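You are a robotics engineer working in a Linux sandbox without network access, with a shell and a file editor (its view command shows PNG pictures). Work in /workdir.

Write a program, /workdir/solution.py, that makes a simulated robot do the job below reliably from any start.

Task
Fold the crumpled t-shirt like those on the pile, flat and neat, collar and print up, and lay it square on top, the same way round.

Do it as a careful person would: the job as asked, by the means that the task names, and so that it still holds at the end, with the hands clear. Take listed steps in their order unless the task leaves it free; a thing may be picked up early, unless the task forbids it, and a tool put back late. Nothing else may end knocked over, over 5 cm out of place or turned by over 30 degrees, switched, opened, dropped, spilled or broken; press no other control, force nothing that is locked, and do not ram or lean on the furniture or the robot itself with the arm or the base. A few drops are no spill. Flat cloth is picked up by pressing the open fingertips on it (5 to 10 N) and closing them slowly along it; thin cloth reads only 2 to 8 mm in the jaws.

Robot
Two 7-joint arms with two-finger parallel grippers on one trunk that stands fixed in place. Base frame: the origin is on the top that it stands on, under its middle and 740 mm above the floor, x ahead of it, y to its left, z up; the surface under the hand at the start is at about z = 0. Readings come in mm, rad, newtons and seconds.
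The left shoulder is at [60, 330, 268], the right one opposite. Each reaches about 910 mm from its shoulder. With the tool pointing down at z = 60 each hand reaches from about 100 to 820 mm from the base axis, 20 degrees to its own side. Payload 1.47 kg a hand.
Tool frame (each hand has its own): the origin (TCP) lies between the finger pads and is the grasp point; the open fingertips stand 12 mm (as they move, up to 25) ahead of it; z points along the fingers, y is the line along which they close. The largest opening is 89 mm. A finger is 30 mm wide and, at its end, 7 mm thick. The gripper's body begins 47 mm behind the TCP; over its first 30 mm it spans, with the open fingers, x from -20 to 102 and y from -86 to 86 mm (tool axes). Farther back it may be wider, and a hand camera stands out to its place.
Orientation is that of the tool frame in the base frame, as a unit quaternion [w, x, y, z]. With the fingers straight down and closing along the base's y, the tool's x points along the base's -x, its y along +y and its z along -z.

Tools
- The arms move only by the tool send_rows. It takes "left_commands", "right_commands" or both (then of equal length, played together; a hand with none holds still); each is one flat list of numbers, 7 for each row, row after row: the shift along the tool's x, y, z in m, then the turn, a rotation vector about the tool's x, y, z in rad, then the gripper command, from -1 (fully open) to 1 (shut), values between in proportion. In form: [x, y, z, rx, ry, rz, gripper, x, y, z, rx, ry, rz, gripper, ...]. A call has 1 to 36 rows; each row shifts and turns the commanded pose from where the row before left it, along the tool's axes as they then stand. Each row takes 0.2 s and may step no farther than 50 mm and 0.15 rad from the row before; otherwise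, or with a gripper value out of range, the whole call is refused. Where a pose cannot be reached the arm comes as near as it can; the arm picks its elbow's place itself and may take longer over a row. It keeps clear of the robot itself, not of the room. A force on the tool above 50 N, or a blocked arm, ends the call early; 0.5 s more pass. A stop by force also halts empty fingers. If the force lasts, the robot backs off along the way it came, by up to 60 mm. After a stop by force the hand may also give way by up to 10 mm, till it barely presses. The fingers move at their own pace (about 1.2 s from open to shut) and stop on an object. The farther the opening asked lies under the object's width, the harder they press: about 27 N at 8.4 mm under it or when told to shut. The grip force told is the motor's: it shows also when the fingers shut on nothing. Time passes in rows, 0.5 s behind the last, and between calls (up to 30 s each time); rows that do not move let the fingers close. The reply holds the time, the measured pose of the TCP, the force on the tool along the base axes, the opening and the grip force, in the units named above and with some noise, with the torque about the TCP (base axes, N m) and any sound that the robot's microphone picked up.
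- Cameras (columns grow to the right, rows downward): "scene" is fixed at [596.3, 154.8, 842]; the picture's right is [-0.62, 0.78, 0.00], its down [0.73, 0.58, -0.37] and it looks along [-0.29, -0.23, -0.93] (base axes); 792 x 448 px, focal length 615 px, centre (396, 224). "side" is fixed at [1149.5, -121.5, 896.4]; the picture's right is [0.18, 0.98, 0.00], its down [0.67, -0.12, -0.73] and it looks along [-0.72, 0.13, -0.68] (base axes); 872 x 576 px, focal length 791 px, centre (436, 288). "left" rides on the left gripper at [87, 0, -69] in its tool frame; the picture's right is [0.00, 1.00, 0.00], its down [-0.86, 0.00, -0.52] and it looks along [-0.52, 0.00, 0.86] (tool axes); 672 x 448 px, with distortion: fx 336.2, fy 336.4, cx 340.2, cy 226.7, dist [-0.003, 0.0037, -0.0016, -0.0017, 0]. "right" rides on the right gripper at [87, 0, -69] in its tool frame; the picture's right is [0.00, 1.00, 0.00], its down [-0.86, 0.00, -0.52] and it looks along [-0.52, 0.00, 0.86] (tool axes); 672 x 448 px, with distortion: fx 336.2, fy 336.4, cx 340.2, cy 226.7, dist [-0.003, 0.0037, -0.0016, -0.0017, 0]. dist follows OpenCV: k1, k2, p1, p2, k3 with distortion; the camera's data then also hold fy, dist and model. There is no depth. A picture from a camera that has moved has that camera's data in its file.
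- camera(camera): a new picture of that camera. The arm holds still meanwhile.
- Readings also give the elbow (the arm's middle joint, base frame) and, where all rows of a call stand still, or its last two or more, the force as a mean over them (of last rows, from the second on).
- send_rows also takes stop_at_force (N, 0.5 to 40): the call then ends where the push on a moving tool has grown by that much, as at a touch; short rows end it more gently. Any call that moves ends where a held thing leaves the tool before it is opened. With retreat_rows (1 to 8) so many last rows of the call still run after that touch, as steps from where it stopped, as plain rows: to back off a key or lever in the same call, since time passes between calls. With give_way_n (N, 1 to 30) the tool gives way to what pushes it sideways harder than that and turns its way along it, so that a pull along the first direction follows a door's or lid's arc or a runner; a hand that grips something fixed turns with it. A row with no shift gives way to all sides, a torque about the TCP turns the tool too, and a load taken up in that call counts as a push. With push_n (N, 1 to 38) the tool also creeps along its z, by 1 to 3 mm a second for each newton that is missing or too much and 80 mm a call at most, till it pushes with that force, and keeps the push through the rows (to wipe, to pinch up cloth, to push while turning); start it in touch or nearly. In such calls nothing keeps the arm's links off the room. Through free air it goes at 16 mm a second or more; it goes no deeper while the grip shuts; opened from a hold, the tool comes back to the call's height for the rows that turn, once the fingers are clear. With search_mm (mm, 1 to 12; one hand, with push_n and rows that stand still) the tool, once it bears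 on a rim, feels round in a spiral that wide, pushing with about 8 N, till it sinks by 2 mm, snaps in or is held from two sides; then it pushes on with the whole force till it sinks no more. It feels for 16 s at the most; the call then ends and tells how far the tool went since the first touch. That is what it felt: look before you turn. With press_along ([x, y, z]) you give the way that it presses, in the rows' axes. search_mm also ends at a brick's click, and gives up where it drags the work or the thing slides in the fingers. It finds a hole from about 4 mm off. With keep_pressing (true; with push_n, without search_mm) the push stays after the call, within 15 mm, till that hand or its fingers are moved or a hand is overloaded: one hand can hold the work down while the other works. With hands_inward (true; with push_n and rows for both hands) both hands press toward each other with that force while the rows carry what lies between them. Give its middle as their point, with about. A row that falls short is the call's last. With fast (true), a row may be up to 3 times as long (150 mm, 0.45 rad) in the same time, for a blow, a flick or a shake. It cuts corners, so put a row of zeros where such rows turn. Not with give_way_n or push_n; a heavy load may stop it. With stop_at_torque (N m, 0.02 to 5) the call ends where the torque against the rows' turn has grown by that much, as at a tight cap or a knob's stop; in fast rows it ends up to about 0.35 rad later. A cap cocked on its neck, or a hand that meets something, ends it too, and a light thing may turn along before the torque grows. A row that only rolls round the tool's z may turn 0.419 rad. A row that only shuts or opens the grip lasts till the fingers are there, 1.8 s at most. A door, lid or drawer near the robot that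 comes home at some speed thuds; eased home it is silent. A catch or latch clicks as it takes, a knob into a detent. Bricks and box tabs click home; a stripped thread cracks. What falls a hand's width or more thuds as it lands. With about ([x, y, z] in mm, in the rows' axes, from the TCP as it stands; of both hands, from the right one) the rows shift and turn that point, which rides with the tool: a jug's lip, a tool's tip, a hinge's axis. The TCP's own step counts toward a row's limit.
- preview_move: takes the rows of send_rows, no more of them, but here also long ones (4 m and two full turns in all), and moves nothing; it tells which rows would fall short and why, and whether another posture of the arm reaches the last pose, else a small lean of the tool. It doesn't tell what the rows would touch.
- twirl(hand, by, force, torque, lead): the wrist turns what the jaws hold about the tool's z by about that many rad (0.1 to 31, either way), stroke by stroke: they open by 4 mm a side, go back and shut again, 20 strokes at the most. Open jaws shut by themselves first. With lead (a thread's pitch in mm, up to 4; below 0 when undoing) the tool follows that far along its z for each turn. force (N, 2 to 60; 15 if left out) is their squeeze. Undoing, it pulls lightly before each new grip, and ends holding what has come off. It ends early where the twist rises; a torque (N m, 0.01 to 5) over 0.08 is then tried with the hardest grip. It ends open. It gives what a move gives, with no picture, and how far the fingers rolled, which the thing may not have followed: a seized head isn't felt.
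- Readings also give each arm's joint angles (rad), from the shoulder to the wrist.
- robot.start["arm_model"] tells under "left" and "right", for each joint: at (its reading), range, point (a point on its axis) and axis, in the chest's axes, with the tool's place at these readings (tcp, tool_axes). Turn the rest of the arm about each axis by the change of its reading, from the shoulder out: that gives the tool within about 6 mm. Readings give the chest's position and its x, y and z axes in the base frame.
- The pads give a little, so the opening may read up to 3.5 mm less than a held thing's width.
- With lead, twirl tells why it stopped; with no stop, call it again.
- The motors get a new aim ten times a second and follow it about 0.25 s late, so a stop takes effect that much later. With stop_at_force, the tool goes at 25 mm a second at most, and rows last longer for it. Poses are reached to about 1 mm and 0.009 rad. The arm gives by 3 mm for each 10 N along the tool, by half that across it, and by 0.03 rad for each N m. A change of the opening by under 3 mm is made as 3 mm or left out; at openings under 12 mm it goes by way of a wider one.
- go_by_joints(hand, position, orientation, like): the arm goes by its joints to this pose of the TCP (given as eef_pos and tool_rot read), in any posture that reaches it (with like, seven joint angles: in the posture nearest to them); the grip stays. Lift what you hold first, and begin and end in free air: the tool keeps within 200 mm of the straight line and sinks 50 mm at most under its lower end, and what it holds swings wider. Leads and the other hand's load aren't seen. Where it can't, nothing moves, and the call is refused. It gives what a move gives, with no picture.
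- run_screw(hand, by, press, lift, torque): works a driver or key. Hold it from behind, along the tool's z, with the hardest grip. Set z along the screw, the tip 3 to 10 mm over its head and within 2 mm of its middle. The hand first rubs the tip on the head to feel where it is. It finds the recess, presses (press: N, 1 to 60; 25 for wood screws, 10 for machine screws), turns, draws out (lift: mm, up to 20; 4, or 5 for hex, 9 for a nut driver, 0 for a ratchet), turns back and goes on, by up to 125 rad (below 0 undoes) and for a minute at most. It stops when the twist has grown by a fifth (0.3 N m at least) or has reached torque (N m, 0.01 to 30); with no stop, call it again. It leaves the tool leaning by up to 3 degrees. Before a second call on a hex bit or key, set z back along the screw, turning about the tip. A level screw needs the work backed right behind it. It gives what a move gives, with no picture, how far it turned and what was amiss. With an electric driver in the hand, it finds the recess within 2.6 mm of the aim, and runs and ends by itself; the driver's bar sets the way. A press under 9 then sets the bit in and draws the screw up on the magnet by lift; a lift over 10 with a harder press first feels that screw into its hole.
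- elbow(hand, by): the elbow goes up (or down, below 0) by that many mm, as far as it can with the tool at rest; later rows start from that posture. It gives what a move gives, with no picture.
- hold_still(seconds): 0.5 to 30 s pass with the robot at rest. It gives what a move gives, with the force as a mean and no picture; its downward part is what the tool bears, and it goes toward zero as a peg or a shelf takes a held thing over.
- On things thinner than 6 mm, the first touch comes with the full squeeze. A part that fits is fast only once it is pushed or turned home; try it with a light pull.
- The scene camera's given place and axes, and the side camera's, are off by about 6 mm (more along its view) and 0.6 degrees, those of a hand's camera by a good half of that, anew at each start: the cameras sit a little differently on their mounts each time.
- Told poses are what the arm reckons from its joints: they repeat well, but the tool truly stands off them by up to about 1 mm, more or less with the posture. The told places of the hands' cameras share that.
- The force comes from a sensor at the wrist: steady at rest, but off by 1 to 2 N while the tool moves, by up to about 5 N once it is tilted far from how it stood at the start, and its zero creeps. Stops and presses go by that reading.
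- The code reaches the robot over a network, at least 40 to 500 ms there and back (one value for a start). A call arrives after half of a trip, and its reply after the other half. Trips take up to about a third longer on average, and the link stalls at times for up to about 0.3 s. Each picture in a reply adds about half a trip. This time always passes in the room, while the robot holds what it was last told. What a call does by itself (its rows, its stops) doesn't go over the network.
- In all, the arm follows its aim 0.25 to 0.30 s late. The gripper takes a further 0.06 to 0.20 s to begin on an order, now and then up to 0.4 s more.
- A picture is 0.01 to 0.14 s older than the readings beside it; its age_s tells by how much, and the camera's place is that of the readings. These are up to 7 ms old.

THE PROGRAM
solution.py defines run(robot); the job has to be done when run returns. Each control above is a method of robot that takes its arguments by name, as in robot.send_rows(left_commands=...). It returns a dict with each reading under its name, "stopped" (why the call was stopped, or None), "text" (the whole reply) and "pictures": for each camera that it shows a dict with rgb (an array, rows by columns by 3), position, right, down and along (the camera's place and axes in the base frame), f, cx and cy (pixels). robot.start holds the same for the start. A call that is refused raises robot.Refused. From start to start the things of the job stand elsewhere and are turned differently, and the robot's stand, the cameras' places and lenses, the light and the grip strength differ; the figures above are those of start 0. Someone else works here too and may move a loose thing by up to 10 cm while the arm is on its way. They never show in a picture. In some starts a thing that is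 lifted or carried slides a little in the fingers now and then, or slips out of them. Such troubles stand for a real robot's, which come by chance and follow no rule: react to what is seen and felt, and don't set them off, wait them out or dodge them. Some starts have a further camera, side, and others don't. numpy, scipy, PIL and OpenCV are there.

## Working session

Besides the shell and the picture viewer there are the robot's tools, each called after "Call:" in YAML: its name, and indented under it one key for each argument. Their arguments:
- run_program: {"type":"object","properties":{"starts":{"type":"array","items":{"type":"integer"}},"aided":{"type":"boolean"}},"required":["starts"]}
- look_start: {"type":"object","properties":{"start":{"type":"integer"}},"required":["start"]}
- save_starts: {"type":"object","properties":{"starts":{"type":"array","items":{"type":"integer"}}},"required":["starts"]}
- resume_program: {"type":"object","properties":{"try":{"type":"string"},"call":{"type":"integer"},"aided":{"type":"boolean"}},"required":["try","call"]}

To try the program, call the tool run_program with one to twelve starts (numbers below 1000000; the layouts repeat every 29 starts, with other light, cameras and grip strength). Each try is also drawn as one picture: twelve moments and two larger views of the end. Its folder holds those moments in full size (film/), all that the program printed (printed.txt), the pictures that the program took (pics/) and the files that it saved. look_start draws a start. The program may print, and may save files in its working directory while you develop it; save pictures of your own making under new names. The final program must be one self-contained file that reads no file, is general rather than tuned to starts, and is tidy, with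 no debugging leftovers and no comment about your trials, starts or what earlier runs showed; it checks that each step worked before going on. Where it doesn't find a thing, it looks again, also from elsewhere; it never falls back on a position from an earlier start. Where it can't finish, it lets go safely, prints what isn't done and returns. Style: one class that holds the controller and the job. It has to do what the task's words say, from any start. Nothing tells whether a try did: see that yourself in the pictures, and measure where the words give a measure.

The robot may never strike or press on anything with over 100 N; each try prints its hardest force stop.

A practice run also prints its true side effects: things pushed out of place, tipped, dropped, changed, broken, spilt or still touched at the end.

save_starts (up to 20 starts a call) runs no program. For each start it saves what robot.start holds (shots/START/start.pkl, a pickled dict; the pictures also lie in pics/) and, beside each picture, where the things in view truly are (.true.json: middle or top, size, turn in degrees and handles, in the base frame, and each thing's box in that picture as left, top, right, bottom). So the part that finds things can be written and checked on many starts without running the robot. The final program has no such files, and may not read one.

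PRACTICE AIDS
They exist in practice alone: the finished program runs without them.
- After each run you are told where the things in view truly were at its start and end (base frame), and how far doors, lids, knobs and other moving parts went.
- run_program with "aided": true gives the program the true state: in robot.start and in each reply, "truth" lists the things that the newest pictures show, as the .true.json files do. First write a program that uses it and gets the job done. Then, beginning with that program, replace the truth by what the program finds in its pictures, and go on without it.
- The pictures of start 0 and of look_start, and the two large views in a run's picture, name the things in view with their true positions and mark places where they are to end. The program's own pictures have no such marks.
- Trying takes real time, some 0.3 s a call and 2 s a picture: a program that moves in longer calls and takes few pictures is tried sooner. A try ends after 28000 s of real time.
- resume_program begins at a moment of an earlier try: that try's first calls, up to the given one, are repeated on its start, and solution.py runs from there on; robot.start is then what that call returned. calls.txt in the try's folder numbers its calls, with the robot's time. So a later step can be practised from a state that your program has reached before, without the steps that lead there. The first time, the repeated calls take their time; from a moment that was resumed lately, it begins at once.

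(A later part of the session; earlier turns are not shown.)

```bash
cd /workdir/w; sed -n 420,760p main.py
```

```text
        return x * picture["f"] + picture["cx"], y * picture.get("fy", picture["f"]) + picture["cy"], depth

    def study(self, hand, picture):
        """Add layers to a hand's picture: which pixels are not hidden by the robot, and which are cloth."""
        rgb = cv2.GaussianBlur(picture["rgb"].astype(np.float32), (0, 0), 0.7)
        grey = rgb.mean(2)
        rgb /= self.white.setdefault(hand, np.median(rgb[grey >= 0.75 * np.percentile(grey, 98)], 0))
        red, blue = rgb[..., 0], rgb[..., 2]
        hidden = ((rgb.max(2) < 0.42) & (blue < 1.35 * red + 0.02)).astype(np.uint8)
        hidden[:int(0.58 * len(rgb))] = 0
        hidden = cv2.dilate(cv2.morphologyEx(hidden, cv2.MORPH_OPEN, np.ones((5, 5))), np.ones((11, 11)))
        cloth = ndimage.binary_fill_holes(ndimage.binary_opening(blue > 1.45 * red + 0.02, np.ones((2, 2))))
        robot = np.zeros_like(hidden)
        for h in HANDS:
            centres, radii = self.body(h, self.state(h)[None], np.array([self.now[h + "_elbow"]], float))
            count = len(radii) - 8 * (h == hand)
            for u, v, depth, radius in zip(*self.project(picture, centres[0, :count]), radii):
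                if depth > 1.2 * radius:
                    cv2.circle(robot, (int(u), int(v)), int(1.3 * radius * picture["f"] / depth), 1, -1)
        clear = (hidden == 0) & (cloth | (robot == 0))
        layers = dict(clear=clear, cloth=2.0 * cloth - 1, orange=(red - blue > 0.12) & cloth, pale=red)
        return dict(picture, **{name: layer.astype(np.float32) for name, layer in layers.items()})

    def view(self, hands=HANDS):
        self.views = [self.study(h, self.call("camera", camera=h)["pictures"][h]) for h in hands]

    def look(self, place, hands=HANDS, z=435.0):
        """Aim the cameras of free hands at a place and take pictures."""
        back = np.arange(100.0, 460.0, 30.0)
        states = {h: np.tile(self.state(h), (len(back), 1)) for h in HANDS}
        for h in hands:
            aim = place + (150j if h == "left" else -150j) * (len(hands) - 1) - flat(self.shoulder[h])
            out = np.clip(abs(aim) - back, 260, 620)
            lean = 31 + np.degrees(np.arctan2(abs(aim) - 100 - out, z + 125))
            states[h] = self.reachable(h, self.upright(h, flat(self.shoulder[h]) + out * unit(azimuth(aim)), z, lean))
            self.grip[h] = OPEN
        k = np.argmax(np.minimum(self.clearance(states["left"], states["right"]), 70))
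        self.move({h: [states[h][k]] for h in hands}, rest=1, slack=200)
        for h in hands:
            if self.wound(h) or norm(self.tip(h) - states[h][k, :3]) > 40:
                self.unwind(h)
                self.move({h: [states[h][k]]}, rest=1, slack=200)
        self.view(hands)

    def sample(self, view, layer, places, z):
        u, v, _ = self.project(view, solid(places, z))
        return ndimage.map_coordinates(view[layer], [v, u], order=1)

    def shade(self, layer, places, z):
        """A layer's value at these places, as a mean over the pictures that show them."""
        weights = [self.sample(view, "clear", places, z) for view in self.views]
        total = sum(w * self.sample(view, layer, places, z) for w, view in zip(weights, self.views))
        return total / np.maximum(sum(weights), 0.5)

    def cloth(self, places, height=6.0, floor=0.0, pile=False):
        """1 where cloth of this height lies, -1 where none does, and 0 where the pictures don't tell.

        The pile has the shirt's colour, so unless pile is set, what is seen against it doesn't count."""
        total, weight = 0.0, 0.0
        for view in self.views:
            value = np.minimum(*(self.sample(view, "cloth", places, floor + z) for z in (0, height)))
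            known = self.sample(view, "clear", places, floor + height / 2)
            if not pile:
                eye = view["position"]
                above = places + (flat(eye) - places) * PILE_TOP / eye[2]
                known *= (np.maximum(self.on_pile(places), self.on_pile(above)) < -12) | (value < 0)
                known *= local(self.brink, places).real < 0
            total, weight = total + value * known, weight + known
        return total / np.maximum(weight, 0.5)

    def edge(self, frame, start, way, guess, band=8.0, **options):
        """How far the cloth reaches from a local place along a local way; where that is hidden, about the guess."""
        line = patch(0, guess + 170, -band, band, 2.0)
        total = np.cumsum(self.cloth(world(frame, start + way * line), **options).mean(1))
        before_gap = np.cumsum(np.maximum.accumulate(total) - total > 4) == 0
        level = line[before_gap & (total > total[before_gap].max() - 0.6), 0].real + 1
        return float(level.mean() if np.ptp(level) < 16 else np.clip(guess, level[0], level[-1]))

    def border(self, frame, start, way, guess, offsets, **options):
        """Fit a line to an edge: its distance from start, the turn that squares the frame with it, its roughness."""
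        ends = [self.edge(frame, start + 1j * way * offset, way, guess, **options) for offset in offsets]
        slope, distance = np.polyfit(offsets, ends, 1)
        return distance, unit(-np.degrees(np.arctan(slope))), np.abs(ends - distance - slope * np.array(offsets)).max()

    def outline(self, near, radius, **options):
        """The places that the largest piece of cloth around here covers."""
        places = near + patch(-radius, radius, -radius, radius, 3.0)
        labels, count = ndimage.label(ndimage.binary_opening(self.cloth(places, **options) > 0.3, np.ones((3, 3))))
        if not count:
            raise RuntimeError("the shirt is not in sight")
        return places[labels == 1 + np.argmax(np.bincount(labels.ravel())[1:])]

    @staticmethod
    def extreme(points, way):
        """The point that lies farthest along way."""
        reach = (points * abs(way) / way).real
        tips = points[reach > reach.max() - 7]
        return tips[np.argmin(abs(tips - tips.mean()))]

    def end(self, points, way):
        """Where to pinch the piece of cloth that reaches farthest along way, and the azimuth from its tip inward."""
        tip = self.extreme(points, way)
        inward = azimuth(points[abs(points - tip) < 45].mean() - tip)
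        return tip + 26 * unit(inward), inward

    def prints(self, near, radius, z):
        """The frames of the prints that are seen around a place, the nearest first."""
        places = near + patch(-radius - 110, radius + 110, -radius - 110, radius + 110, 2.5)
        orange = self.shade("orange", places, z)
        labels, count = ndimage.label(ndimage.binary_dilation(orange > 0.3, iterations=5))
        frames = []
        for label in range(1, count + 1):
            points, weights = places[labels == label], orange[labels == label]
            centre = np.average(points, weights=weights)
            across = unit(azimuth(np.average((points - centre) ** 2, weights=weights)) / 2)
            ends = np.percentile(((points[weights > 0.3] - centre) / across).real, [1, 99])
            text = patch(18, 46, -60, 60, 4.0)
            sides = [self.shade("pale", centre + way * text, z).mean() for way in (1j * across, -1j * across)]
            if ends[1] - ends[0] > 125 and abs(sides[0] - sides[1]) > 0.08 and abs(centre - near) < radius:
                frames.append((centre + across * ends.mean(), 1j * across * np.sign(sides[0] - sides[1])))
        return sorted(frames, key=lambda frame: abs(frame[0] - near))

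    def on_pile(self, places, frame=None):
        """How far these places are inside the pile's outline."""
        inner = local(frame or self.pile, places) - PILE_MIDDLE
        return np.minimum(PILE_LENGTH / 2 - abs(inner.real), PILE_WIDTH / 2 - abs(inner.imag))

    def find_pile(self, near, radius):
        """Find the print that has the outline of a folded shirt around it. Tells whether there was one."""
        inner = PILE_MIDDLE + patch(-150, 130, -115, 115, 10.0)
        outer = PILE_MIDDLE + patch(-120, 120, -170, 170, 20.0)[:, [0, -1]]
        for frame in self.prints(near, radius, PILE_TOP):
            inside, outside = (self.cloth(world(frame, part), 0, PILE_TOP, True) for part in (inner, outer))
            if (inside < -0.5).mean() < 0.03 and (inside > 0.5).mean() > 0.5 and (outside < -0.5).mean() > 0.25:
                self.pile = frame
                return True
        return False

    def find_brink(self):
        """Find the table's far edge, the sharpest step from pale to dark beyond the pile's fold. Tells whether there was one."""
        line = patch(100, 480, -900, 900, 4.0)[:, ::6]
        best = []
        for way in -self.pile[1] * unit(np.arange(-30, 31)):
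            places = self.pile[0] + way * line
            pale, clear = self.shade("pale", places, 0), self.shade("clear", places, 0) > 0.9
            table = (self.cloth(places, pile=True) < 0) & clear
            step = np.clip(pale[:-4] - pale[4:], -0.2, 0.2) * table[:-4] * table[4:]
            score = ndimage.uniform_filter1d(step.sum(1), 3)
            best.append((score.max(), self.pile[0] + way * line[score.argmax() + 2, 0].real, way))
        score, *frame = max(best, key=lambda found: found[0])
        if score < 2:
            return False
        self.brink = frame
        return True

    # ------------------------------------------------------------------ choosing where to work

    def trespass(self, places):
        """How far these places are off the free part of the table."""
        posts = [(0j, 45)] + [(flat(self.shoulder[h]), 63) for h in HANDS]
        depth = local(self.brink, places).real
        back = min(local(self.brink, post).real for post, _ in posts) - 60
        aside = np.minimum(abs(np.imag(places)) - 440, 400 - np.real(places))
        return np.max([self.on_pile(places), depth, back - depth, aside] + [r - abs(places - post) for post, r in posts], 0)

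    def crowding(self, places, weight, bay=None):
        """How bad it is for cloth to lie at these places. Far over the table's edge it must never lie."""
        depth = np.maximum(self.trespass(places), self.on_pile(places, bay))
        return weight * (excess(depth + 35) + 0.02 * excess(depth + 130)) + 0.3 * excess(local(self.brink, places).real - 30)

    def effort(self, places, z):
        """How awkward it is for the hands to be at these places; a hand that has none waits in its berth."""
        cost, arms = 0.0, []
        for h in HANDS:
            base = flat(self.shoulder[h])
            place = np.asarray(places.get(h, self.berth(h)))
            arms.append(base + (place - base)[..., None] * np.linspace(0.3, 1, 5))
            if h in places:
                reach = abs(place - base)
                nearest = np.interp(z, (0, 20, 450, 620, 720), (225, 190, 150, 150, 290))
                cost = cost + excess(reach - 690) + excess(nearest - reach) + excess(150 - abs(arms[-1]).min(-1))
                cost = cost + 0.2 * (z < 200) * excess(local(self.brink, place).real + 60) + excess(100 + 0.12 * z - place.real)
                cost = cost + excess(np.minimum(abs(place.imag) - 420, 430 - place.real)) * (z < 200)
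        return cost + excess(210 - abs(arms[0][..., None] - arms[1][..., None, :]).min((-1, -2)))

    def plan(self, cloth, moments, then, bay=None):
        """The cost and the frame of the best site for a drape.

        cloth: (local place, weight) of what is to lie on the free table. moments: (hands' local places, z) on the
        way. then: the hands' local places for the next pinch. bay: where the pile is to stand by then."""
        def cost(frame):
            def at(places):
                return {h: world(frame, place) for h, place in places.items()}
            room = sum(self.crowding(world(frame, place), weight, bay) for place, weight in cloth)
            way = sum(self.effort(at(places), z) for places, z in moments) / len(moments)
            return room + 2 * way + self.effort(at(then), 0) + 0.005 * abs(frame[0] - here)

        here = self.pair()[0]
        origins, ways = patch(60, 780, -420, 420, 30.0), unit(np.arange(0, 360, 10))
        for _ in range(2):
            origins, ways = (grid.ravel() for grid in np.meshgrid(origins, ways))
            costs = cost((origins, ways))
            frame = origins[costs.argmin()], ways[costs.argmin()]
            origins, ways = frame[0] + patch(-30, 30, -30, 30, 6.0), frame[1] * unit(np.arange(-10, 11, 2))
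        return costs.min(), frame

    def nook(self, hand, wish, z, busy=None):
        """The state in which a hand is at ease over the table near the wish, and clear of where the other is busy."""
        places = wish + patch(-300, 300, -300, 300, 15.0).ravel()
        cost = 0.1 * abs(places - wish) + self.crowding(places, 0.1) + 0.3 * excess(local(self.brink, places).real + 90)
        cost += excess(200 - abs((places + flat(self.tip(hand))) / 2 - flat(self.shoulder[hand])))
        if busy is None:
            cost += self.effort({hand: places}, z)
        else:
            cost += self.effort({hand: places, other(hand): busy}, z) + excess(340 - abs(places - busy))
        return self.upright(hand, places[cost.argmin()], z)

    @staticmethod
    def moments(holds, way, path):
        """The hands' local places and heights along a path of (offset along way from the holds, z)."""
        return [({h: place + way * offset for h, place in holds.items()}, z) for offset, z in path]

    @staticmethod
    def drape_path(hang, drag, floor=0.0):
        """The path on which hanging cloth of this length comes to lie straight behind the hands."""
        return [(-hang - drag - 10, floor + hang + 35), (30 - 0.6 * (hang + drag), floor + 0.6 * hang), (-35, floor + 70)]

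    # ------------------------------------------------------------------ draping

    def hoist(self, z, shift=0j):
        middle, angle, span = self.pair()
        self.carry([(middle + shift, angle, span, z, 0j)], slack=60)

    def landing(self, places, floor, back, splay):
        """The heights and the lean with which the hands set their holds down, pointing back along the cloth if they can."""
        leans = back * np.array([28, 20, 10, 0])
        cost, states, heights = -2 * abs(leans), [], []
        for h, place, aside in zip(HANDS, places, splay):
            z = max(floor, PILE_TOP * (self.on_pile(place) > -40))
            states.append(self.reachable(h, stance(place, z, self.state(h)[3], leans + aside)))
            heights.append(z + 8 + self.depth(states[-1], 34))
            cost += 3 * self.strain(h, states[-1]) + heights[-1]
        k = np.argmin(cost + 2 * np.maximum(40 - self.clearance(*states), 0))
        return np.array(heights)[:, k], leans[k]

    def drape(self, frame, holds, way, path, span, floor=None, step=40.0, gaze=0.0):
        """Bring the hanging shirt over the start of the path and run along it.

        With a floor, the holds are set down on it. With gaze, each hand ends tilted so far back along the cloth."""
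        middle, line = (holds["left"] + holds["right"]) / 2, holds["left"] - holds["right"]
        angle = 90 + wrap(azimuth(frame[1] * line) - 90)
        ways = [(world(frame, middle + way * offset), angle, span, z, 0j) for offset, z in path]
        here, facing, _ = self.pair()
        self.carry([(here + (ways[0][0] - here) * 0.25, facing + (angle - facing) * 0.25, span, path[0][1], 0j), ways[0]], rest=2, slack=60)
        ways[-1] = (*ways[-1][:4], -frame[1] * way * gaze)
        if floor is not None:
            z, lean = self.landing([world(frame, holds[h]) for h in HANDS], floor, -frame[1] * way, self.splay(angle, span))
            ways[-1] = (*ways[-1][:2], (span + abs(line)) / 2, np.maximum(ways[-1][3], z + 20), lean)
            ways.append((world(frame, middle), angle, abs(line), z, lean))
        self.carry(ways[1:], step=step, slack=60)

    # ------------------------------------------------------------------ the job

    def survey(self):
        """Find the pile and the table's edge."""
        for h in HANDS:
            self.unwind(h)
        self.view()
        for elsewhere in (None, 450 + 400j, 650 + 100j, 500 - 350j):
            if elsewhere is not None:
                self.look(elsewhere, z=520)
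            if self.find_pile(450 + 0j, 750) and self.find_brink():
                places = patch(300, 440, -100, 100, 10.0)
                self.middle = places.flat[np.argmin(self.trespass(places) + 0.3 * abs(places - 400))]
                return
        raise RuntimeError("the pile or the table's edge is not in sight")

    def take_lobe(self):
        """Pinch the lobe that sticks out farthest from the lying shirt, and tell with which hand."""
        places = patch(0, 900, -700, 700, 4.0)
        for elsewhere in (None, 420, 420 - 250j, 420 + 250j):
            if elsewhere is not None:
                self.look(elsewhere)
            inside = ndimage.distance_transform_edt(self.cloth(places, 40) > 0.3)
            if inside.max() > 8:
                break
        else:
            raise RuntimeError("the shirt is not in sight")
        middle = places.flat[inside.argmax()]
        self.look(middle)
        hand, place, ridge = self.lobe(self.outline(middle, 360, height=12))
        self.make_way(hand)
        self.pinch({hand: place}, ridge, thickness=20)
        return hand

    def lobe(self, points):
        """The hand, the place and the ridge for the point that is farthest from the cloth's broad parts."""
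        cells = np.round([(points.real - points.real.min()) / 3, (points.imag - points.imag.min()) / 3]).astype(int) + 1
        mask = np.zeros(cells.max(1) + 2, bool)
        mask[tuple(cells)] = True
        inside = 3 * ndimage.distance_transform_edt(ndimage.binary_fill_holes(mask))
        out, nearest = ndimage.distance_transform_edt(inside < min(45, inside.max()), return_indices=True)
        efforts = np.array([self.effort({h: points}, 0) + 15 * (h == "left") for h in HANDS])
        k = np.argmax(3 * out[tuple(cells)] - 0.5 * efforts.min(0) - 0.3 * excess(self.trespass(points) + 15))
        way = flat(cells[:, k] - nearest[:, cells[0, k], cells[1, k]])
        return (HANDS[efforts[:, k].argmin()], *self.end(points[abs(points - points[k]) < 75], way or 1))

    def take_back(self):
        """Pinch the shirt that lies badly on the pile by a shoulder, and tell with which hand."""
        hand = self.pile_hand()
        frame = self.top_print() or self.pile
        self.pinch({hand: world(frame, SHOULDER - 30 + 90j)}, azimuth(-frame[1]), opening=60, thickness=50)
        return hand

    def take_end(self, free, near, way):
        """Pinch the end that the last picture shows trailing along way, with the other hand out of the way."""
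        holder = other(free)
        place, ridge = self.end(self.outline(near, 300), way)
        if abs(place - flat(self.tip(holder))) < 230:
            self.move({holder: [self.nook(holder, place - 340 * way, 140, place)]}, slack=200)
            self.look(place, [free], 370)
            place, ridge = self.end(self.outline(place, 300), way)
        self.pinch({free: place}, ridge)

    def take_lowest(self, holder):
        """Let the shirt hang from one hand, trail its lowest tip on the table and take that with the other."""
        free = other(holder)
        path = self.moments({holder: 0j}, 1, [(-30, 800), (180, 590), (400, 350)])
        cloth = [(place + side, weight) for place, weight in ((-30, 1), (70, 1), (180, 0.3), (330, 0.05)) for side in (80j, -80j)]
        _, frame = self.plan(cloth, path, {holder: 400, free: 20})
        here = self.state(holder)
        way = [self.upright(holder, world(frame, places[holder]), z) for places, z in path]
        self.move({free: [self.waiting(free)],
                   holder: [stance(flat(here), max(here[2], z), here[3]) for z in (60, 380)] + way[:1]}, rest=3, slack=60)
        self.move({holder: way[1:]}, slack=60)
        self.look(world(frame, 60), [free], 370)
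        self.take_end(free, world(frame, 60), -frame[1])

    def spread(self):
        """Raise both holds, draw them apart and tell how far they go."""
        half = 0.5j * np.clip(norm(self.tip("left") - self.tip("right")) - 20, 250, 560)
```

```bash
cd /workdir/w; sed -n 760,1080p main.py
```

```text
        half = 0.5j * np.clip(norm(self.tip("left") - self.tip("right")) - 20, 250, 560)
        self.move({h: [self.state(h) * [1, 1, 0, 1, 0, 0] + stance(0j, max(self.tip(h)[2], 180), 0),
                       self.upright(h, self.middle + side, 560)] for h, side in zip(HANDS, (half, -half))}, slack=60)
        return self.stretch(730, 3.0)

    def hem_corners(self, frame, reach=420.0):
        """The tips of the cloth to either side of a frame that points outward from the hem, as local places."""
        points = local(frame, self.outline(frame[0], reach))
        return [self.extreme(points, 1 + side) for side in (1j, -1j)]

    def flat_hem(self, frame):
        """If the hem lies straight about here: the frame on it, pointing outward, and its corners in that frame."""
        left, right = self.hem_corners(frame)
        turn, half = unit(azimuth(left - right) - 90), abs(left - right) / 2
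        hem = world(frame, (left + right) / 2), frame[1] * turn
        distance, _, rough = self.border(hem, -70, 1, 70, np.linspace(-150, 150, 7))
        if abs(half - SIDE + 10) < 30 and abs(azimuth(turn)) < 30 and abs(distance - 84) < 14 and rough < 11 and (left + right).real > -280:
            return hem, (1j * half, -1j * half)
        return None

    def take_corners(self, hem, corners, order):
        """Pinch the side seams just inside the corners of the hem; order tells which hand takes which."""
        places = {}
        for h, corner, side in zip(order, corners, (1j, -1j)):
            start = corner - 32 - 60 * side
            places[h] = world(hem, start + side * (min(self.edge(hem, start, side, 60), 85) - 18))
        self.pinch(places, azimuth(hem[1]) + 90)

    def take_below(self, free):
        """Drape what hangs below the two holds. If that is the hem, take its corners and tell so; else take its tip with one hand."""
        span = self.spread()
        path = [(-75, 565), (200, 285)]
        cloth = [(place, weight) for side in (1j, -1j) for place, weight in (
            (10 + SIDE * side, 1), (-30 + SIDE * side, 1), (-90 + SIDE * side, 0.2), (0, 0.5), (-230 + 150 * side, 0.03), (-300, 0.02))]
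        sites = []
        for side in (1j, -1j):
            holds = {"left": side * span / 2, "right": -side * span / 2}
            then = {"left": side * 210 - 30, "right": -side * 210 - 30}
            sites.append((*self.plan(cloth, self.moments(holds, -1, path), then), holds))
        _, frame, holds = min(sites, key=lambda site: site[0])
        self.drape(frame, holds, -1, path, span - 12)
        tip = world(frame, -40 + 0.2 * holds[free])
        self.move({h: [self.nook(h, world(frame, 0.5 * place - 245), 120, None if h == free else tip)]
                   for h, place in holds.items()}, slack=80)
        self.release([free], opening=60)
        self.look(tip, [free], 400)
        if not self.flat_hem(frame):
            self.take_end(free, tip, frame[1])
            return False
        self.release([other(free)], opening=60)
        self.look(world(frame, -40))
        hem = self.flat_hem(frame)
        if not hem:
            raise RuntimeError("the hem doesn't lie flat")
        self.take_corners(*hem, HANDS if holds["left"].imag > 0 else HANDS[::-1])
        return True

    def open_out(self):
        """Go from tip to tip, the hands taking turns, until they hold the two corners of the hem.

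        Below a sleeve hangs the far corner of the hem, below these two the other sleeve, and below both sleeves the
        hem. From any other tips the same steps soon lead to these."""
        stacked, self.stacked = self.stacked, False
        holder = next((h for h in HANDS if self.holds(h)), None) or (self.take_back() if stacked else self.take_lobe())
        self.take_lowest(holder)
        if not any(self.take_below(free) for free in (other(holder), holder) * 3):
            raise RuntimeError("the hem doesn't come to hang straight")

    def change_hands(self):
        """Set the corners of the hem down one behind the other, and take each with the other hand."""
        path = [(-250, 690), (-230, 270), (-30, 70)]
        cloth = [(line + side, weight) for line, weight in ((30, 1), (-60, 0.3)) for side in (190j, -190j)] + [(-250, 0.03)]
        sites = []
        for side in (180j, -180j):
            holds = {"left": side, "right": -side}
            sites.append((*self.plan(cloth, self.moments(holds, 1, path + [(0, 20)]), {"left": -side, "right": side}), holds))
        _, frame, holds = min(sites, key=lambda site: site[0])
        self.drape(frame, holds, 1, path, 360, floor=0)
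        self.release(HANDS, 25 * frame[1])
        self.look(frame[0])
        corners = self.hem_corners(frame, 300)
        if max(abs(corner - 20 - side) for corner, side in zip(corners, (195j, -195j))) > 80:
            raise RuntimeError("the corners of the hem don't lie where they were set down")
        self.take_corners(frame, corners, HANDS[::-1] if holds["left"].imag > 0 else HANDS)

    def share(self, frame, ends):
        """Give two local places to the hands, whichever way is easier."""
        return min((dict(zip(HANDS, order)) for order in (ends, ends[::-1])),
                   key=lambda holds: self.effort({h: world(frame, place) for h, place in holds.items()}, 0))

    def lay_out(self):
        """Lay the shirt out from its hem with the print up; the hem's end is let down in pleats."""
        end = FOLD - 160
        path = [(-540, 695), (-245, 480), (-115, 372), (0, 250)]
        holds = {"left": end + 215j, "right": end - 215j}
        cloth = [(place, weight) for side in (1j, -1j) for place, weight in (
            (SHOULDER + 150 * side, 0.02), (50 + 270 * side, 0.02), (20 + 90 * side, 0.3), (FOLD + 80 * side, 0.5),
            (FOLD + SIDE * side, 1), (end + SIDE * side, 0.3))]
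        _, frame = self.plan(cloth, self.moments(holds, -1, path + [(0, 30)]), {"left": FOLD + 210j, "right": FOLD - 210j})
        room = [abs(world(frame, holds[h] - path[-2][0] - 170) - flat(self.shoulder[h])) for h in HANDS]
        gaze = np.interp(room, (90, 160), (15, 45))
        for changed in (False, True):
            span = self.spread()
            if not 360 < span < 510:
                raise RuntimeError("the hands don't hold the hem")
            self.drape(frame, holds, -1, path[:-1], span - 10, gaze=gaze)
            self.view()
            prints = [found for found in self.prints(frame[0], 190, 6) if abs(found[0] - self.pile[0]) > 60]
            if prints or changed:
                break
            self.change_hands()
        if not prints or abs(azimuth(prints[0][1] / frame[1])) > 25:
            raise RuntimeError("the shirt doesn't come to lie with its print up")
        self.carry([(world(frame, end - offset), self.pair()[1], span - 15, z, 0j) for offset, z in (path[-1], (0, 32))], slack=60)
        self.release(HANDS, opening=50)
        self.shirt = frame

    def find_shirt(self, z):
        """Look for the print where the shirt was laid, and from elsewhere if it isn't there."""
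        for aside in (0, -120):
            self.look(world(self.shirt, 20) + aside)
            self.find_pile(self.pile[0], 130)
            frames = [frame for frame in self.prints(self.shirt[0], 160, z) if abs(frame[0] - self.pile[0]) > 150]
            if frames:
                return frames[0]
        raise RuntimeError("the print is not in sight")

    def halve(self):
        """Pinch both side seams at the fold, and drape the shirt with the hem half under the chest."""
        frame = self.find_shirt(6)
        frame = frame[0], unit(azimuth(frame[1] + self.shirt[1]))
        widths = [min(self.edge(frame, FOLD - 40 * k, side, SIDE, band=12) + 10 * k for k in (0, 1)) for side in (1j, -1j)]
        if not 400 < sum(widths) < 520:
            raise RuntimeError("the shirt doesn't lie flat")
        ends = self.share(frame, [FOLD + 1 + side * (width - 18) for side, width in zip((1j, -1j), widths)])
        lip = 21
        holds = {h: FOLD + lip + 220j * np.sign(place.imag) for h, place in ends.items()}
        path = self.drape_path(COLLAR - FOLD - lip, 30)
        crease = {"left": SHOULDER - 22 + 1j * CREASE, "right": FOLD + 18 + 1j * CREASE}
        cloth = [(crease["left"] + 10 + 20j, 1.5), (crease["left"] + 10 - 20j, 1.5), (40 + 1j * CREASE, 1), (crease["right"], 1),
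                 (FOLD + 1j * SIDE, 0.1), (50 + 300j, 0.01), (COLLAR, 0.02), (40, 0.3), (FOLD, 0.3), (FOLD - 1j * CREASE, 0.05),
                 (FOLD - 180j, 0.02), (SHOULDER - 100j, 0.005)]
        _, site = self.plan(cloth, self.moments(holds, -1, path + [(0, 20)]), crease, self.bay())
        self.pinch({h: world(frame, place) for h, place in ends.items()}, azimuth(frame[1]) + 90,
                   {h: world(site, place) for h, place in holds.items()}, opening=2 * lip)
        self.hoist(200)
        self.drape(site, holds, -1, path, self.stretch(510, 3.5) - 5, floor=0)
        self.release(HANDS, -25 * site[1])
        self.shirt = site

    def overreach(self, pile):
        """By how much the far crease is beyond the right hand's reach if the pile stands in this frame."""
        farthest = world(pile, complex(FOLD + 18, CENTRE - CREASE - 10 - BEYOND))
        return abs(farthest - flat(self.shoulder["right"])) - REACH

    def bay(self):
        """Where the pile has to stand for the right hand to reach across it: as little toward that hand as will do."""
        home = self.home or self.pile
        origins = world(home, 1j * np.arange(0.0, 400.0, 5.0))
        return origins[np.argmax(self.overreach((origins, home[1])) < 0)], home[1]

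    def beside(self, frame, side, gap):
        """The state in which the left hand stands on the table this far from a side of the pile."""
        out = frame[1] * side
        place = world(frame, PILE_MIDDLE + side * (PILE_WIDTH / 2 + 18 + gap))
        state = self.reachable("left", stance(place, 10, azimuth(out)))
        lean, z = flat(state[0, 4:]), self.depth(state, self.grip["left"])[0] + (5 if self.grip["left"] < OPEN else -5)
        return stance(place + 0.5 * out * max((lean / out).real, 0), z, azimuth(out), lean)

    def shove(self, goal):
        """Slide the pile sideways toward this frame with the left hand's fingertips.

        Both tips have to meet the lowest shirt. Open, they keep the pile from turning; a hand that has to lean
        holds them together instead, and goes only a part of the way."""
        side = -1j * np.sign(local(self.pile, goal[0]).imag)
        self.grip["left"] = OPEN
        lean = norm(self.beside(self.pile, side, 25)[4:])
        if lean > 5:
            self.grip["left"], way = 16, goal[0] - self.pile[0]
            goal = self.pile[0] + way * min(1, (40 + 4.5 * lean) / abs(way)), goal[1]
        start, end, clear = self.beside(self.pile, side, 25), self.beside(goal, side, 0), self.beside(goal, side, 25)
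        self.make_way("left")
        self.move({"left": [start + stance(0j, rise, 0) for rise in (160, 62)]}, slack=40)
        self.move({"left": [start]}, stop_at_force=8)
        if self.tip("left")[2] > start[2] + 7:
            raise RuntimeError("the fingers don't get down beside the pile")
        self.move({"left": [end]}, step=25)
        self.pile = goal
        self.move({"left": [clear, clear + stance(0j, 130, 0)]}, slack=40)

    def draw_pile(self):
        """Slide the pile as far toward the right hand as that needs to reach across it."""
        for _ in range(4):
            self.look(world(self.pile, PILE_MIDDLE), ["left"])
            if not self.find_pile(self.pile[0], 160):
                self.survey()
            if self.overreach(self.pile) < 14:
                return
            self.home = self.home or self.pile
            self.shove(self.bay())
        raise RuntimeError("the pile doesn't come within reach")

    def pile_hand(self):
        """The hand that is nearer to the pile."""
        return min(HANDS, key=lambda h: abs(self.pile[0] - flat(self.shoulder[h])))

    def top_print(self):
        """Look down on the pile and tell the frame of the print that lies on top, if one is seen."""
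        self.make_way(self.pile_hand())
        self.look(world(self.pile, PILE_MIDDLE), [self.pile_hand()])
        return next(iter(self.prints(self.pile[0], 130, PILE_TOP + 25 * self.stacked)), None)

    def return_pile(self):
        """Slide the pile back to where it stood; the print on top shows how far it has come."""
        before = self.home and self.top_print()
        for _ in range(3):
            if not self.home or abs(local(self.home, self.pile[0]).imag) < 20:
                self.home = None
                return
            start = self.pile
            self.shove(self.home)
            after = self.top_print()
            if before and after:
                self.pile = world(after, local(before, start[0])), start[1] * after[1] / before[1]
            before = after
        raise RuntimeError("the pile doesn't come back to its place")

    def squared(self, frame):
        """The print's frame squared with the fold edge, and where that edge lies in it."""
        distance, turn, _ = self.border(frame, 0j, -1, -FOLD, np.linspace(-170, 130, 9), height=10)
        if abs(azimuth(turn)) > 12 or abs(distance + FOLD) > 35:
            raise RuntimeError("the fold doesn't lie square under the print")
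        return (frame[0], frame[1] * turn), -distance

    def tuck(self):
        """Hang the halved shirt from one crease, lay its other side on the pile first and the rest back over that."""
        frame, fold = self.squared(self.find_shirt(10))
        lip, line = 28, CREASE - 6
        hang, far = SLEEVE + line - lip, lip - 2 * CREASE - 4
        path = [(offset, z + PILE_TOP) for offset, z in (
            (far + hang - 235, hang + 35), (far + 85 - BEYOND, 355), (far - BEYOND, 280), (far + 25 - BEYOND, 260), (far + 45, 225), (-35, 70))]
        shoulder = min(self.edge(frame, 1j * CREASE, 1, SHOULDER, height=10), SHOULDER + 10, 2 * fold - HEM + 5)
        options = shoulder - np.arange(22.0, 70.0, 4.0) + 1j * line
        ends = {"left": options[np.argmin(np.maximum(self.on_pile(world(frame, options)), -36))], "right": complex(fold + 18, line)}
        site = world(self.pile, complex(PILE_MIDDLE - (fold + COLLAR - 22) / 2, CENTRE)), self.pile[1]
        taken = self.pinch({h: world(frame, end) for h, end in ends.items()}, azimuth(frame[1]),
                           {h: world(site, end - 1j * lip) for h, end in ends.items()}, opening=62, force=8, thickness=12, least=4.4)
        holds = {h: local(frame, place) - 1j * (lip + 4) for h, place in taken.items()}
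        self.hoist(200, -70j * frame[1])
        span = self.stretch(abs(holds["left"] - holds["right"]) * 1.1, 4.5) - 4
        self.stacked = True
        self.drape(site, holds, 1j, path, span, floor=PILE_TOP + 8, step=30)
        self.release(HANDS, 25j * site[1])

    def inspect(self):
        """Compare the shirt on the pile with the pile's own top shirt."""
        frame = self.top_print()
        if not frame:
            raise RuntimeError("the print doesn't show on top of the pile")
        offset, turn = local(self.pile, frame[0]), azimuth(frame[1] / self.pile[1])
        beyond = -self.on_pile(self.outline(world(self.pile, PILE_MIDDLE), 330, height=0, floor=PILE_TOP + 10, pile=True)).min()
        print(f"The print lies {offset.real:.0f} mm along and {offset.imag:.0f} mm across from the pile's, turned by {turn:.0f} degrees; "
              f"the cloth reaches {beyond:.0f} mm past the pile's edges.")
        if abs(offset.real) > 30 or abs(offset.imag) > 25 or abs(turn) > 8 or beyond > 25:
            raise RuntimeError("the shirt doesn't lie square on the pile")

    def attempt(self, *steps):
        """Run each of these steps, whether or not the ones before it work."""
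        for step in steps:
            try:
                step()
            except TROUBLE as trouble:
                print("While getting clear:", trouble)

    def put_down(self, hand):
        """Lay what a hand holds on the free part of the table."""
        self.move({hand: [self.nook(hand, self.middle, z) for z in (500, 60)]}, slack=80)
        self.release([hand], opening=60)

    def recover(self, keep):
        """Get both arms free and the pile to its place. With keep, one hand may keep its hold."""
        held = [h for h in HANDS if self.holds(h)][:1]
        free = [h for h in HANDS if h not in held]
        self.attempt(lambda: self.fingers(free, [60]),
                     lambda: self.move({h: [self.state(h) + stance(side, max(200 - self.tip(h)[2], 0), 0)] for h, side in zip(HANDS, (50j, -50j))}),
                     lambda: self.move({h: [self.waiting(h)] for h in free}),
                     lambda: [self.unwind(h) for h in HANDS if self.wound(h)])
        if held and (self.home or not keep):
            self.stacked = False
            self.attempt(lambda: self.put_down(held[0]), lambda: self.fingers(held, [60]))
        self.attempt(self.return_pile, lambda: any(map(self.holds, HANDS)) or self.look(self.middle))

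    def work(self):
        """Do the job, starting over from wherever the shirt is when a step doesn't work."""
        for count in range(1, ATTEMPTS + 1):
            try:
                if not self.brink:
                    self.survey()
                for step in (self.open_out, self.lay_out, self.halve, self.draw_pile, self.tuck, self.inspect):
                    step()
                break
            except TROUBLE as trouble:
                again = count < ATTEMPTS and self.now["clock"] < PATIENCE
                print("Starting over:" if again else "The shirt isn't folded neatly onto the pile:", trouble)
                self.recover(again)
                if not again:
                    break
        self.attempt(self.return_pile, lambda: self.move({h: [self.waiting(h)] for h in HANDS}, slack=80))
        if self.home:
            print("The pile isn't back in its place.")


def run(robot):
    ShirtFolder(robot).work()
```

```bash
cd /workdir/w; cat dev.py var.py build.sh ed.py; cat sites.py; cat kin_test.py; grep -n "def take_sleeve" main_v5.py
```

```text
# ======================= development wrapper =======================
import time, traceback, functools, os
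MOCK = "MOCK" in os.environ
P = {}


def R(x):
    if isinstance(x, dict): return {k[0] if k in HANDS else k: R(v) for k, v in x.items()}
    if isinstance(x, (list, tuple)): return [R(v) for v in x]
    if isinstance(x, np.ndarray): return R(x.tolist())
    if isinstance(x, complex): return f"{azimuth(x):.1f}deg" if abs(abs(x) - 1) < 1e-6 else (round(x.real), round(x.imag))
    if isinstance(x, float): return round(float(x), 1)
    return x


class Dev(ShirtFolder):
    def __init__(self, robot):
        super().__init__(robot)
        self.file, self.t0, self.calls, self.stage, self.top = open("log.txt", "a"), time.time(), 0, "", None
        self.has_side = "side" in robot.start["pictures"] or getattr(robot, "has_side", False)

    def log(self, *a):
        print(f"[{self.calls}] t={self.now['clock']:.0f} w={time.time()-self.t0:.0f}", *a, file=self.file, flush=True)

    def call(self, name, **kw):
        if self.now["clock"] > P.get("limit", 1e9): raise TimeoutError("dev limit")
        try:
            reply = super().call(name, **kw)
        finally:
            self.calls += 1
        if name != "camera":
            self.log("    ", name[:4], (reply["stopped"] or "")[:70], *[f"|{h[0]} {np.round(self.state(h)).astype(int).tolist()} w={self.width(h)} F={reply[h+'_ft_force']} q={np.round(reply[h+'_joint angles'],1).tolist()}" for h in HANDS])
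            for line in reply.get("text", "").split("\n"):
                if any(k in line for k in ("reach", "sound", "short", "slip")): self.log("    !", line[:300])
        for t in reply.get("truth", []):
            if "folded" in t["name"] and name == "camera" and self.stage in ("draw_pile", "return_pile", "inspect", "test"):
                self.log("   pile", {k: v for k, v in t.items() if k not in ("box",)})
            if "work" in t["name"] and name == "camera":
                self.log("   truth", np.round(t["own_corners"]).astype(int).tolist(), np.round(t["neck"]).astype(int).tolist(), {k: v for k, v in t.items() if k not in ("own_corners", "neck", "name", "box")})
        return reply

    def snap(self, tag):
        if self.has_side and not MOCK and P.get("snaps", True):
            try: self.call("camera", camera="side"); self.log("SIDE", self.stage, tag)
            except RuntimeError: self.has_side = False

    def view(self, hands=HANDS):
        super().view(hands)
        G = patch(-50, 1000, -650, 750, 2.0)[::-1, ::-1]
        top, best = np.zeros(G.shape + (3,), np.float32), np.full(G.shape, 1e9)
        z = {"draw_pile": 40, "test": 40, "inspect": 55, "return_pile": 55, "take_back": 55}.get(self.stage, 6)
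        for h, v in zip(hands, self.views):
            u, w, _ = self.project(v, solid(G, z)); u, w = u.astype("f"), w.astype("f")
            rgb = cv2.remap(v["rgb"].astype("f") / self.white[h], u, w, cv2.INTER_LINEAR)
            d = abs(G - flat(v["position"])) + 1e4 * (cv2.remap(v["clear"], u, w, cv2.INTER_NEAREST) < 0.5) + 1e5 * (rgb.max(2) == 0)
            rgb[d > 1e4] *= 0.6
            top[d < best], best = rgb[d < best], np.minimum(d, best)
        self.top = np.clip(np.maximum(top[..., ::-1], 0) ** 0.8 * 235, 0, 255).astype(np.uint8).copy()
        self.name = f"v{self.calls:03d}_{self.stage}.jpg"
        if self.pile: self.line(world(self.pile, PILE_MIDDLE + np.array([180 + 140j, 180 - 140j, -180 - 140j, -180 + 140j, 180 + 140j])), (0, 200, 0))
        if self.brink: self.line(world(self.brink, np.array([-1500j, 1500j])), (0, 200, 200))
        self.mark([])

    @staticmethod
    def px(p): return int(round((750 - p.imag) / 2)), int(round((1000 - p.real) / 2))

    def line(self, pts, colour):
        for a, b in zip(pts[:-1], pts[1:]): cv2.line(self.top, self.px(a), self.px(b), colour, 1)

    def mark(self, points, colour=(0, 0, 255)):
        if self.top is not None:
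            for p in points: cv2.circle(self.top, self.px(p), 2, colour, -1)
            cv2.imwrite(self.name, self.top, [cv2.IMWRITE_JPEG_QUALITY, 92])

    def pinch(self, places, *a, **k):
        self.log("PINCH", R(places), R(a), R(k)); self.mark(places.values())
        result = super().pinch(places, *a, **k)
        if MOCK: self.log("   HELD", {h: np.round(self.robot.cloth.uv[p[0]]).astype(int).tolist() for h, p in self.robot.cloth.pins.items()})
        return result

    def effort(self, places, z):
        return super().effort(places, z) + 150 * (self.stage == "take_lobe" and bool(P.get("left_first")) and "right" in places)

    def move(self, paths, *a, **k):
        t = self.tracks(paths, 47.0); gap = self.gap(*np.broadcast_arrays(*(t.get(h, self.state(h)[None]) for h in HANDS))).min()
        if gap < 20: self.log("GAP", round(gap))
        super().move(paths, *a, **k)

    def squared(self, frame, *a):
        try: result = super().squared(frame, *a)
        except RuntimeError as e:
            self.log("IGNORED", e); result = frame, FOLD
        self.log("   SQUARED", R(result))
        return result

    def carry(self, ways, **k):
        super().carry(ways, **k)
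        if k.get("rest"): self.snap("hang")

    def release(self, hands, *a, **k):
        if self.stage in ("tuck", "stack"): self.snap("laid")
        super().release(hands, *a, **k)


def traced(name):
    def method(self, *a, **k):
        result = getattr(super(Dev, self), name)(*a, **k)
        self.log("  ", name.upper(), R(result))
        return result
    setattr(Dev, name, method)


def staged(name):
    def method(self, *a, **k):
        outer, self.stage = self.stage, name; self.log("=====", name)
        if MOCK: self.robot.single = name not in ("tuck", "stack")
        try:
            result = getattr(ShirtFolder, name)(self, *a, **k)
        except TROUBLE as e:
            self.log("FAILED", e if isinstance(e, RuntimeError) else traceback.format_exc()); self.snap("failed")
            raise
        if name == "change_hands": self.stage = outer
        if name in ("draw_pile", "return_pile"): self.snap("end")
        if name == "inspect": self.snap("end")
        return result
    setattr(Dev, name, method)


for _n in ("prints", "border", "end", "stretch", "find_pile", "hem_corners", "flat_hem", "lobe", "nook", "bay"): traced(_n)
for _n in ("survey", "take_lobe", "take_back", "take_lowest", "take_below", "change_hands", "lay_out", "halve", "tuck", "draw_pile", "return_pile", "inspect", "recover"): staged(_n)
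_plan = ShirtFolder.plan
def _logged_plan(self, *a):
    r = _plan(self, *a); self.log("   PLAN", R(r))
    import pickle
    self.__dict__.setdefault("plans", []).append((self.stage, a[3] if len(a) > 3 else self.pile, self.brink, *a[:2], [a[2]], r)); pickle.dump(self.plans, open("plans.pkl", "wb"))
    return r
Dev.plan = _logged_plan


def run(robot):
    x = Dev(robot)
    key = round(robot.start["pictures"]["scene"]["position"][0]) if "scene" in robot.start["pictures"] else 0
    P.update(VARIANTS.get(key, {}))
    globals().update({k: v for k, v in P.items() if k.isupper()})
    x.log("variant", key, P)
    print("variant", VARIANTS.get(key, {}))
    try:
        MAIN(x)
    except Exception:
        x.log(traceback.format_exc()); print(traceback.format_exc())
    print("clock", x.now["clock"], "stage", x.stage)

KEY = {0: 596, 1: 342, 2: 458, 3: 722, 4: 419, 5: 586, 6: 533, 7: 372, 8: 610, 9: 188, 10: 456, 11: 441, 12: 319, 13: 218, 14: 593, 16: 520, 17: 663, 18: 165, 19: 469,
       20: 470, 21: 573, 22: 616, 23: 557, 24: 414, 25: 647, 26: 623, 27: 608, 28: 532, 29: 558, 42: 549, 46: 556, 52: 590, 58: 655, 81: 572}
VARIANTS = {}
def vary(starts, **k):
    for n in starts: VARIANTS.setdefault(KEY[n], {}).update(k)
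P["limit"] = 335
MAIN = lambda x: x.work()

vary([13, 5], left_first=1)
#!/bin/bash
cd /workdir/w; python3 - <<'P'
m=open('main.py').read(); m=m[:m.rindex('def run(robot)')]
open('../solution.py','w').write(m+open('dev.py').read()+open('var.py').read())
P
m=open('/workdir/w/main.py').read()
def rep(a,b,cnt=1):
    global m
    assert m.count(a)>=1,a
    assert cnt==0 or m.count(a)==cnt,(m.count(a),a)
    m=m.replace(a,b)
def cut(start,end,new):
    global m
    i=m.index(start); j=m.index(end,i)
    m=m[:i]+new+m[j:]
def save(): open('/workdir/w/main.py','w').write(m)
"""draw the planned sites of lay_out and halve"""
import sys,os,numpy as np,cv2
src=open('kin_test.py').read(); exec(src[:src.index("for n in map")])
sys.path.insert(0,'/workdir/dev')
from mont import mont
class Stop(Exception): pass
class K2(K):
    def move(s,*a,**k): pass
    def carry(s,*a,**k): pass
    def look(s,*a,**k): pass
    def fingers(s,*a,**k): pass
    def pinch(s,*a,**k): pass
    def release(s,*a,**k): pass
    def drape(s,*a,**k): pass
    def spread(s): return 420
    def stretch(s,*a): return 470
px=lambda p:(int(round((750-p.imag)/2.5)),int(round((900-p.real)/2.5)))
ims=[];labs=[]
for n in map(int,sys.argv[1:]):
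    n_=n; r=Robot(n); x=K2(r); L=r.L; x.gaps={}; x.shorts=[]; x.costs={}
    d=unit(L['yaw']+90); x.pile=(complex(*L['pile'])-41*d,d); v=complex(*r.v); x.brink=(v*L['edge'],v)
    im=np.full((420,520,3),255,np.uint8)
    def line(P,c,w=1):
        for a,b in zip(P[:-1],P[1:]): cv2.line(im,px(a),px(b),c,w)
    box=40+np.array([180+140j,180-140j,-180-140j,-180+140j,180+140j])
    line(world(x.pile,box),(0,160,0)); line(world(x.bay(),box),(0,160,0),2); line(world(x.brink,np.array([-1500j,1500j])),(0,160,160))
    for p,rr in ((0j,45),(60+330j,63),(60-330j,63)): cv2.circle(im,px(p),int(rr/2.5),(0,0,0),1)
    for st,a in (('lay_out',-295),('halve',-135)):
        x.stage=st; getattr(x,st)()
        o=np.array([a+230j,-20+230j,-30+320j,90+350j,175+200j,225+70j]); o=np.r_[o,o[::-1].conj(),o[:1]]
        line(world(x.last,o),(200,200,200) if st=='lay_out' else (200,60,0),1); 
    line(world(x.last,np.array([-90j,90j])),(0,120,255),2)
    for p in (165+133j,-117+133j): cv2.circle(im,px(world(x.last,p)),4,(0,0,255),-1)
    dep=local(x.brink,x.last[0]).real
    ims.append(im); labs.append(f"{n} {[min(c) for c in x.costs.values()]} print {dep:.0f} sh {x.on_pile(world(x.last,165+133j),x.bay()):.0f}")
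    print(labs[-1],np.round(x.last[0]),round(azimuth(x.last[1])))
cv2.imwrite('/tmp/a.png',mont(ims,4,480,labs))
"""kinematics only: lay_out .. stack on all layouts"""
import sys,os,numpy as np
src=open('mock.py').read(); exec(src[:src.index("if __name__")] if "if __name__" in src else src)
Cloth.step=lambda *a:None
Robot.render=lambda s,c:{}
exec(open('main.py').read())
for kv in os.environ.get('PV','').split(): k,v=kv.split('='); globals()[k]=float(v)
class K(ShirtFolder):
    stage='';
    def holds(s,h): return s.grip[h]==0
    def width(s,h): return 6.
    def view(s,*a): pass
    def find_pile(s,*a): return True
    def find_shirt(s,z): s.look(world(s.shirt,20)); return s.shirt
    def prints(s,near,*a): return [s.pile] if near==s.pile[0] else [(near,s.last[1])]
    def plan(s,*a):
        c,s.last=super().plan(*a); s.costs.setdefault(s.stage,[]).append(round(c)); return c,s.last
    def squared(s,f,*a): return f,-140.
    def border(s,f,st,w,g,*a,**k): return g,1,0
    def edge(s,f,st,w,g,*a,**k): return g if g!=COLLAR else 210
    def stretch(s,limit,pull):
        span={'lay_out':440,'halve':475}.get(s.stage,limit/1.04); m,a,_=s.pair(); s.carry([(m,a,span,s.tip('left')[2],0j)],slack=80); return span
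    def move(s,paths,*a,**k):
        t=s.tracks(paths,47.0); B=np.broadcast_arrays(*(t.get(h,s.state(h)[None]) for h in HANDS)); G=s.gap(*B); g=G.min()
        if g<15: print(n_,'  LOW',s.stage,sys._getframe(1).f_code.co_name,sys._getframe(2).f_code.co_name,round(g),G.argmin(),'/',len(G),[np.round(b[G.argmin()]).astype(int).tolist() for b in B])
        s.gaps[s.stage]=min(s.gaps.get(s.stage,999),round(g)); n=len(s.robot.short)
        try: super().move(paths,*a,**k)
        finally:
            if len(s.robot.short)>n: s.shorts.append((s.stage,s.robot.short[n][:40].strip(),[np.round(s.state(h)).astype(int).tolist() for h in HANDS]))
    def hoist(s,*a):
        s.took=[np.round(s.state(h)).astype(int).tolist()[3:] for h in HANDS],round(s.pair()[1]); super().hoist(*a)
    def release(s,hands,*a,**k):
        if s.stage=='tuck': s.landed=[np.round(s.state(h)).astype(int).tolist() for h in HANDS]
        super().release(hands,*a,**k)
for n in map(int,sys.argv[1:]):
    n_=n; r=Robot(n); x=K(r); L=r.L; x.gaps={}; x.shorts=[]; x.costs={}; x.landed=None
    d=unit(L['yaw']+90); x.pile=(complex(*L['pile'])-41*d,d); v=complex(*r.v); x.brink=(v*L['edge'],v)
    pl=patch(300,440,-100,100,10.0); x.middle=pl.flat[np.argmin(x.trespass(pl)+0.3*abs(pl-400))]
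    for h in HANDS: x.unwind(h)
    err=''
    try:
        for st in ('lay_out','halve','draw_pile','tuck','return_pile'): x.stage=st; x.grip=dict.fromkeys(HANDS,0) if st=='lay_out' else x.grip; getattr(x,st)()
    except RuntimeError as e: err=f'FAILED {st} {e}'
    print(n,'gaps',list(x.gaps.values()),'cost',[min(c) for c in x.costs.values()],getattr(x,'took',0),x.landed,err,x.shorts[:3],flush=True)
742:    def take_sleeve(self, free, span):
```

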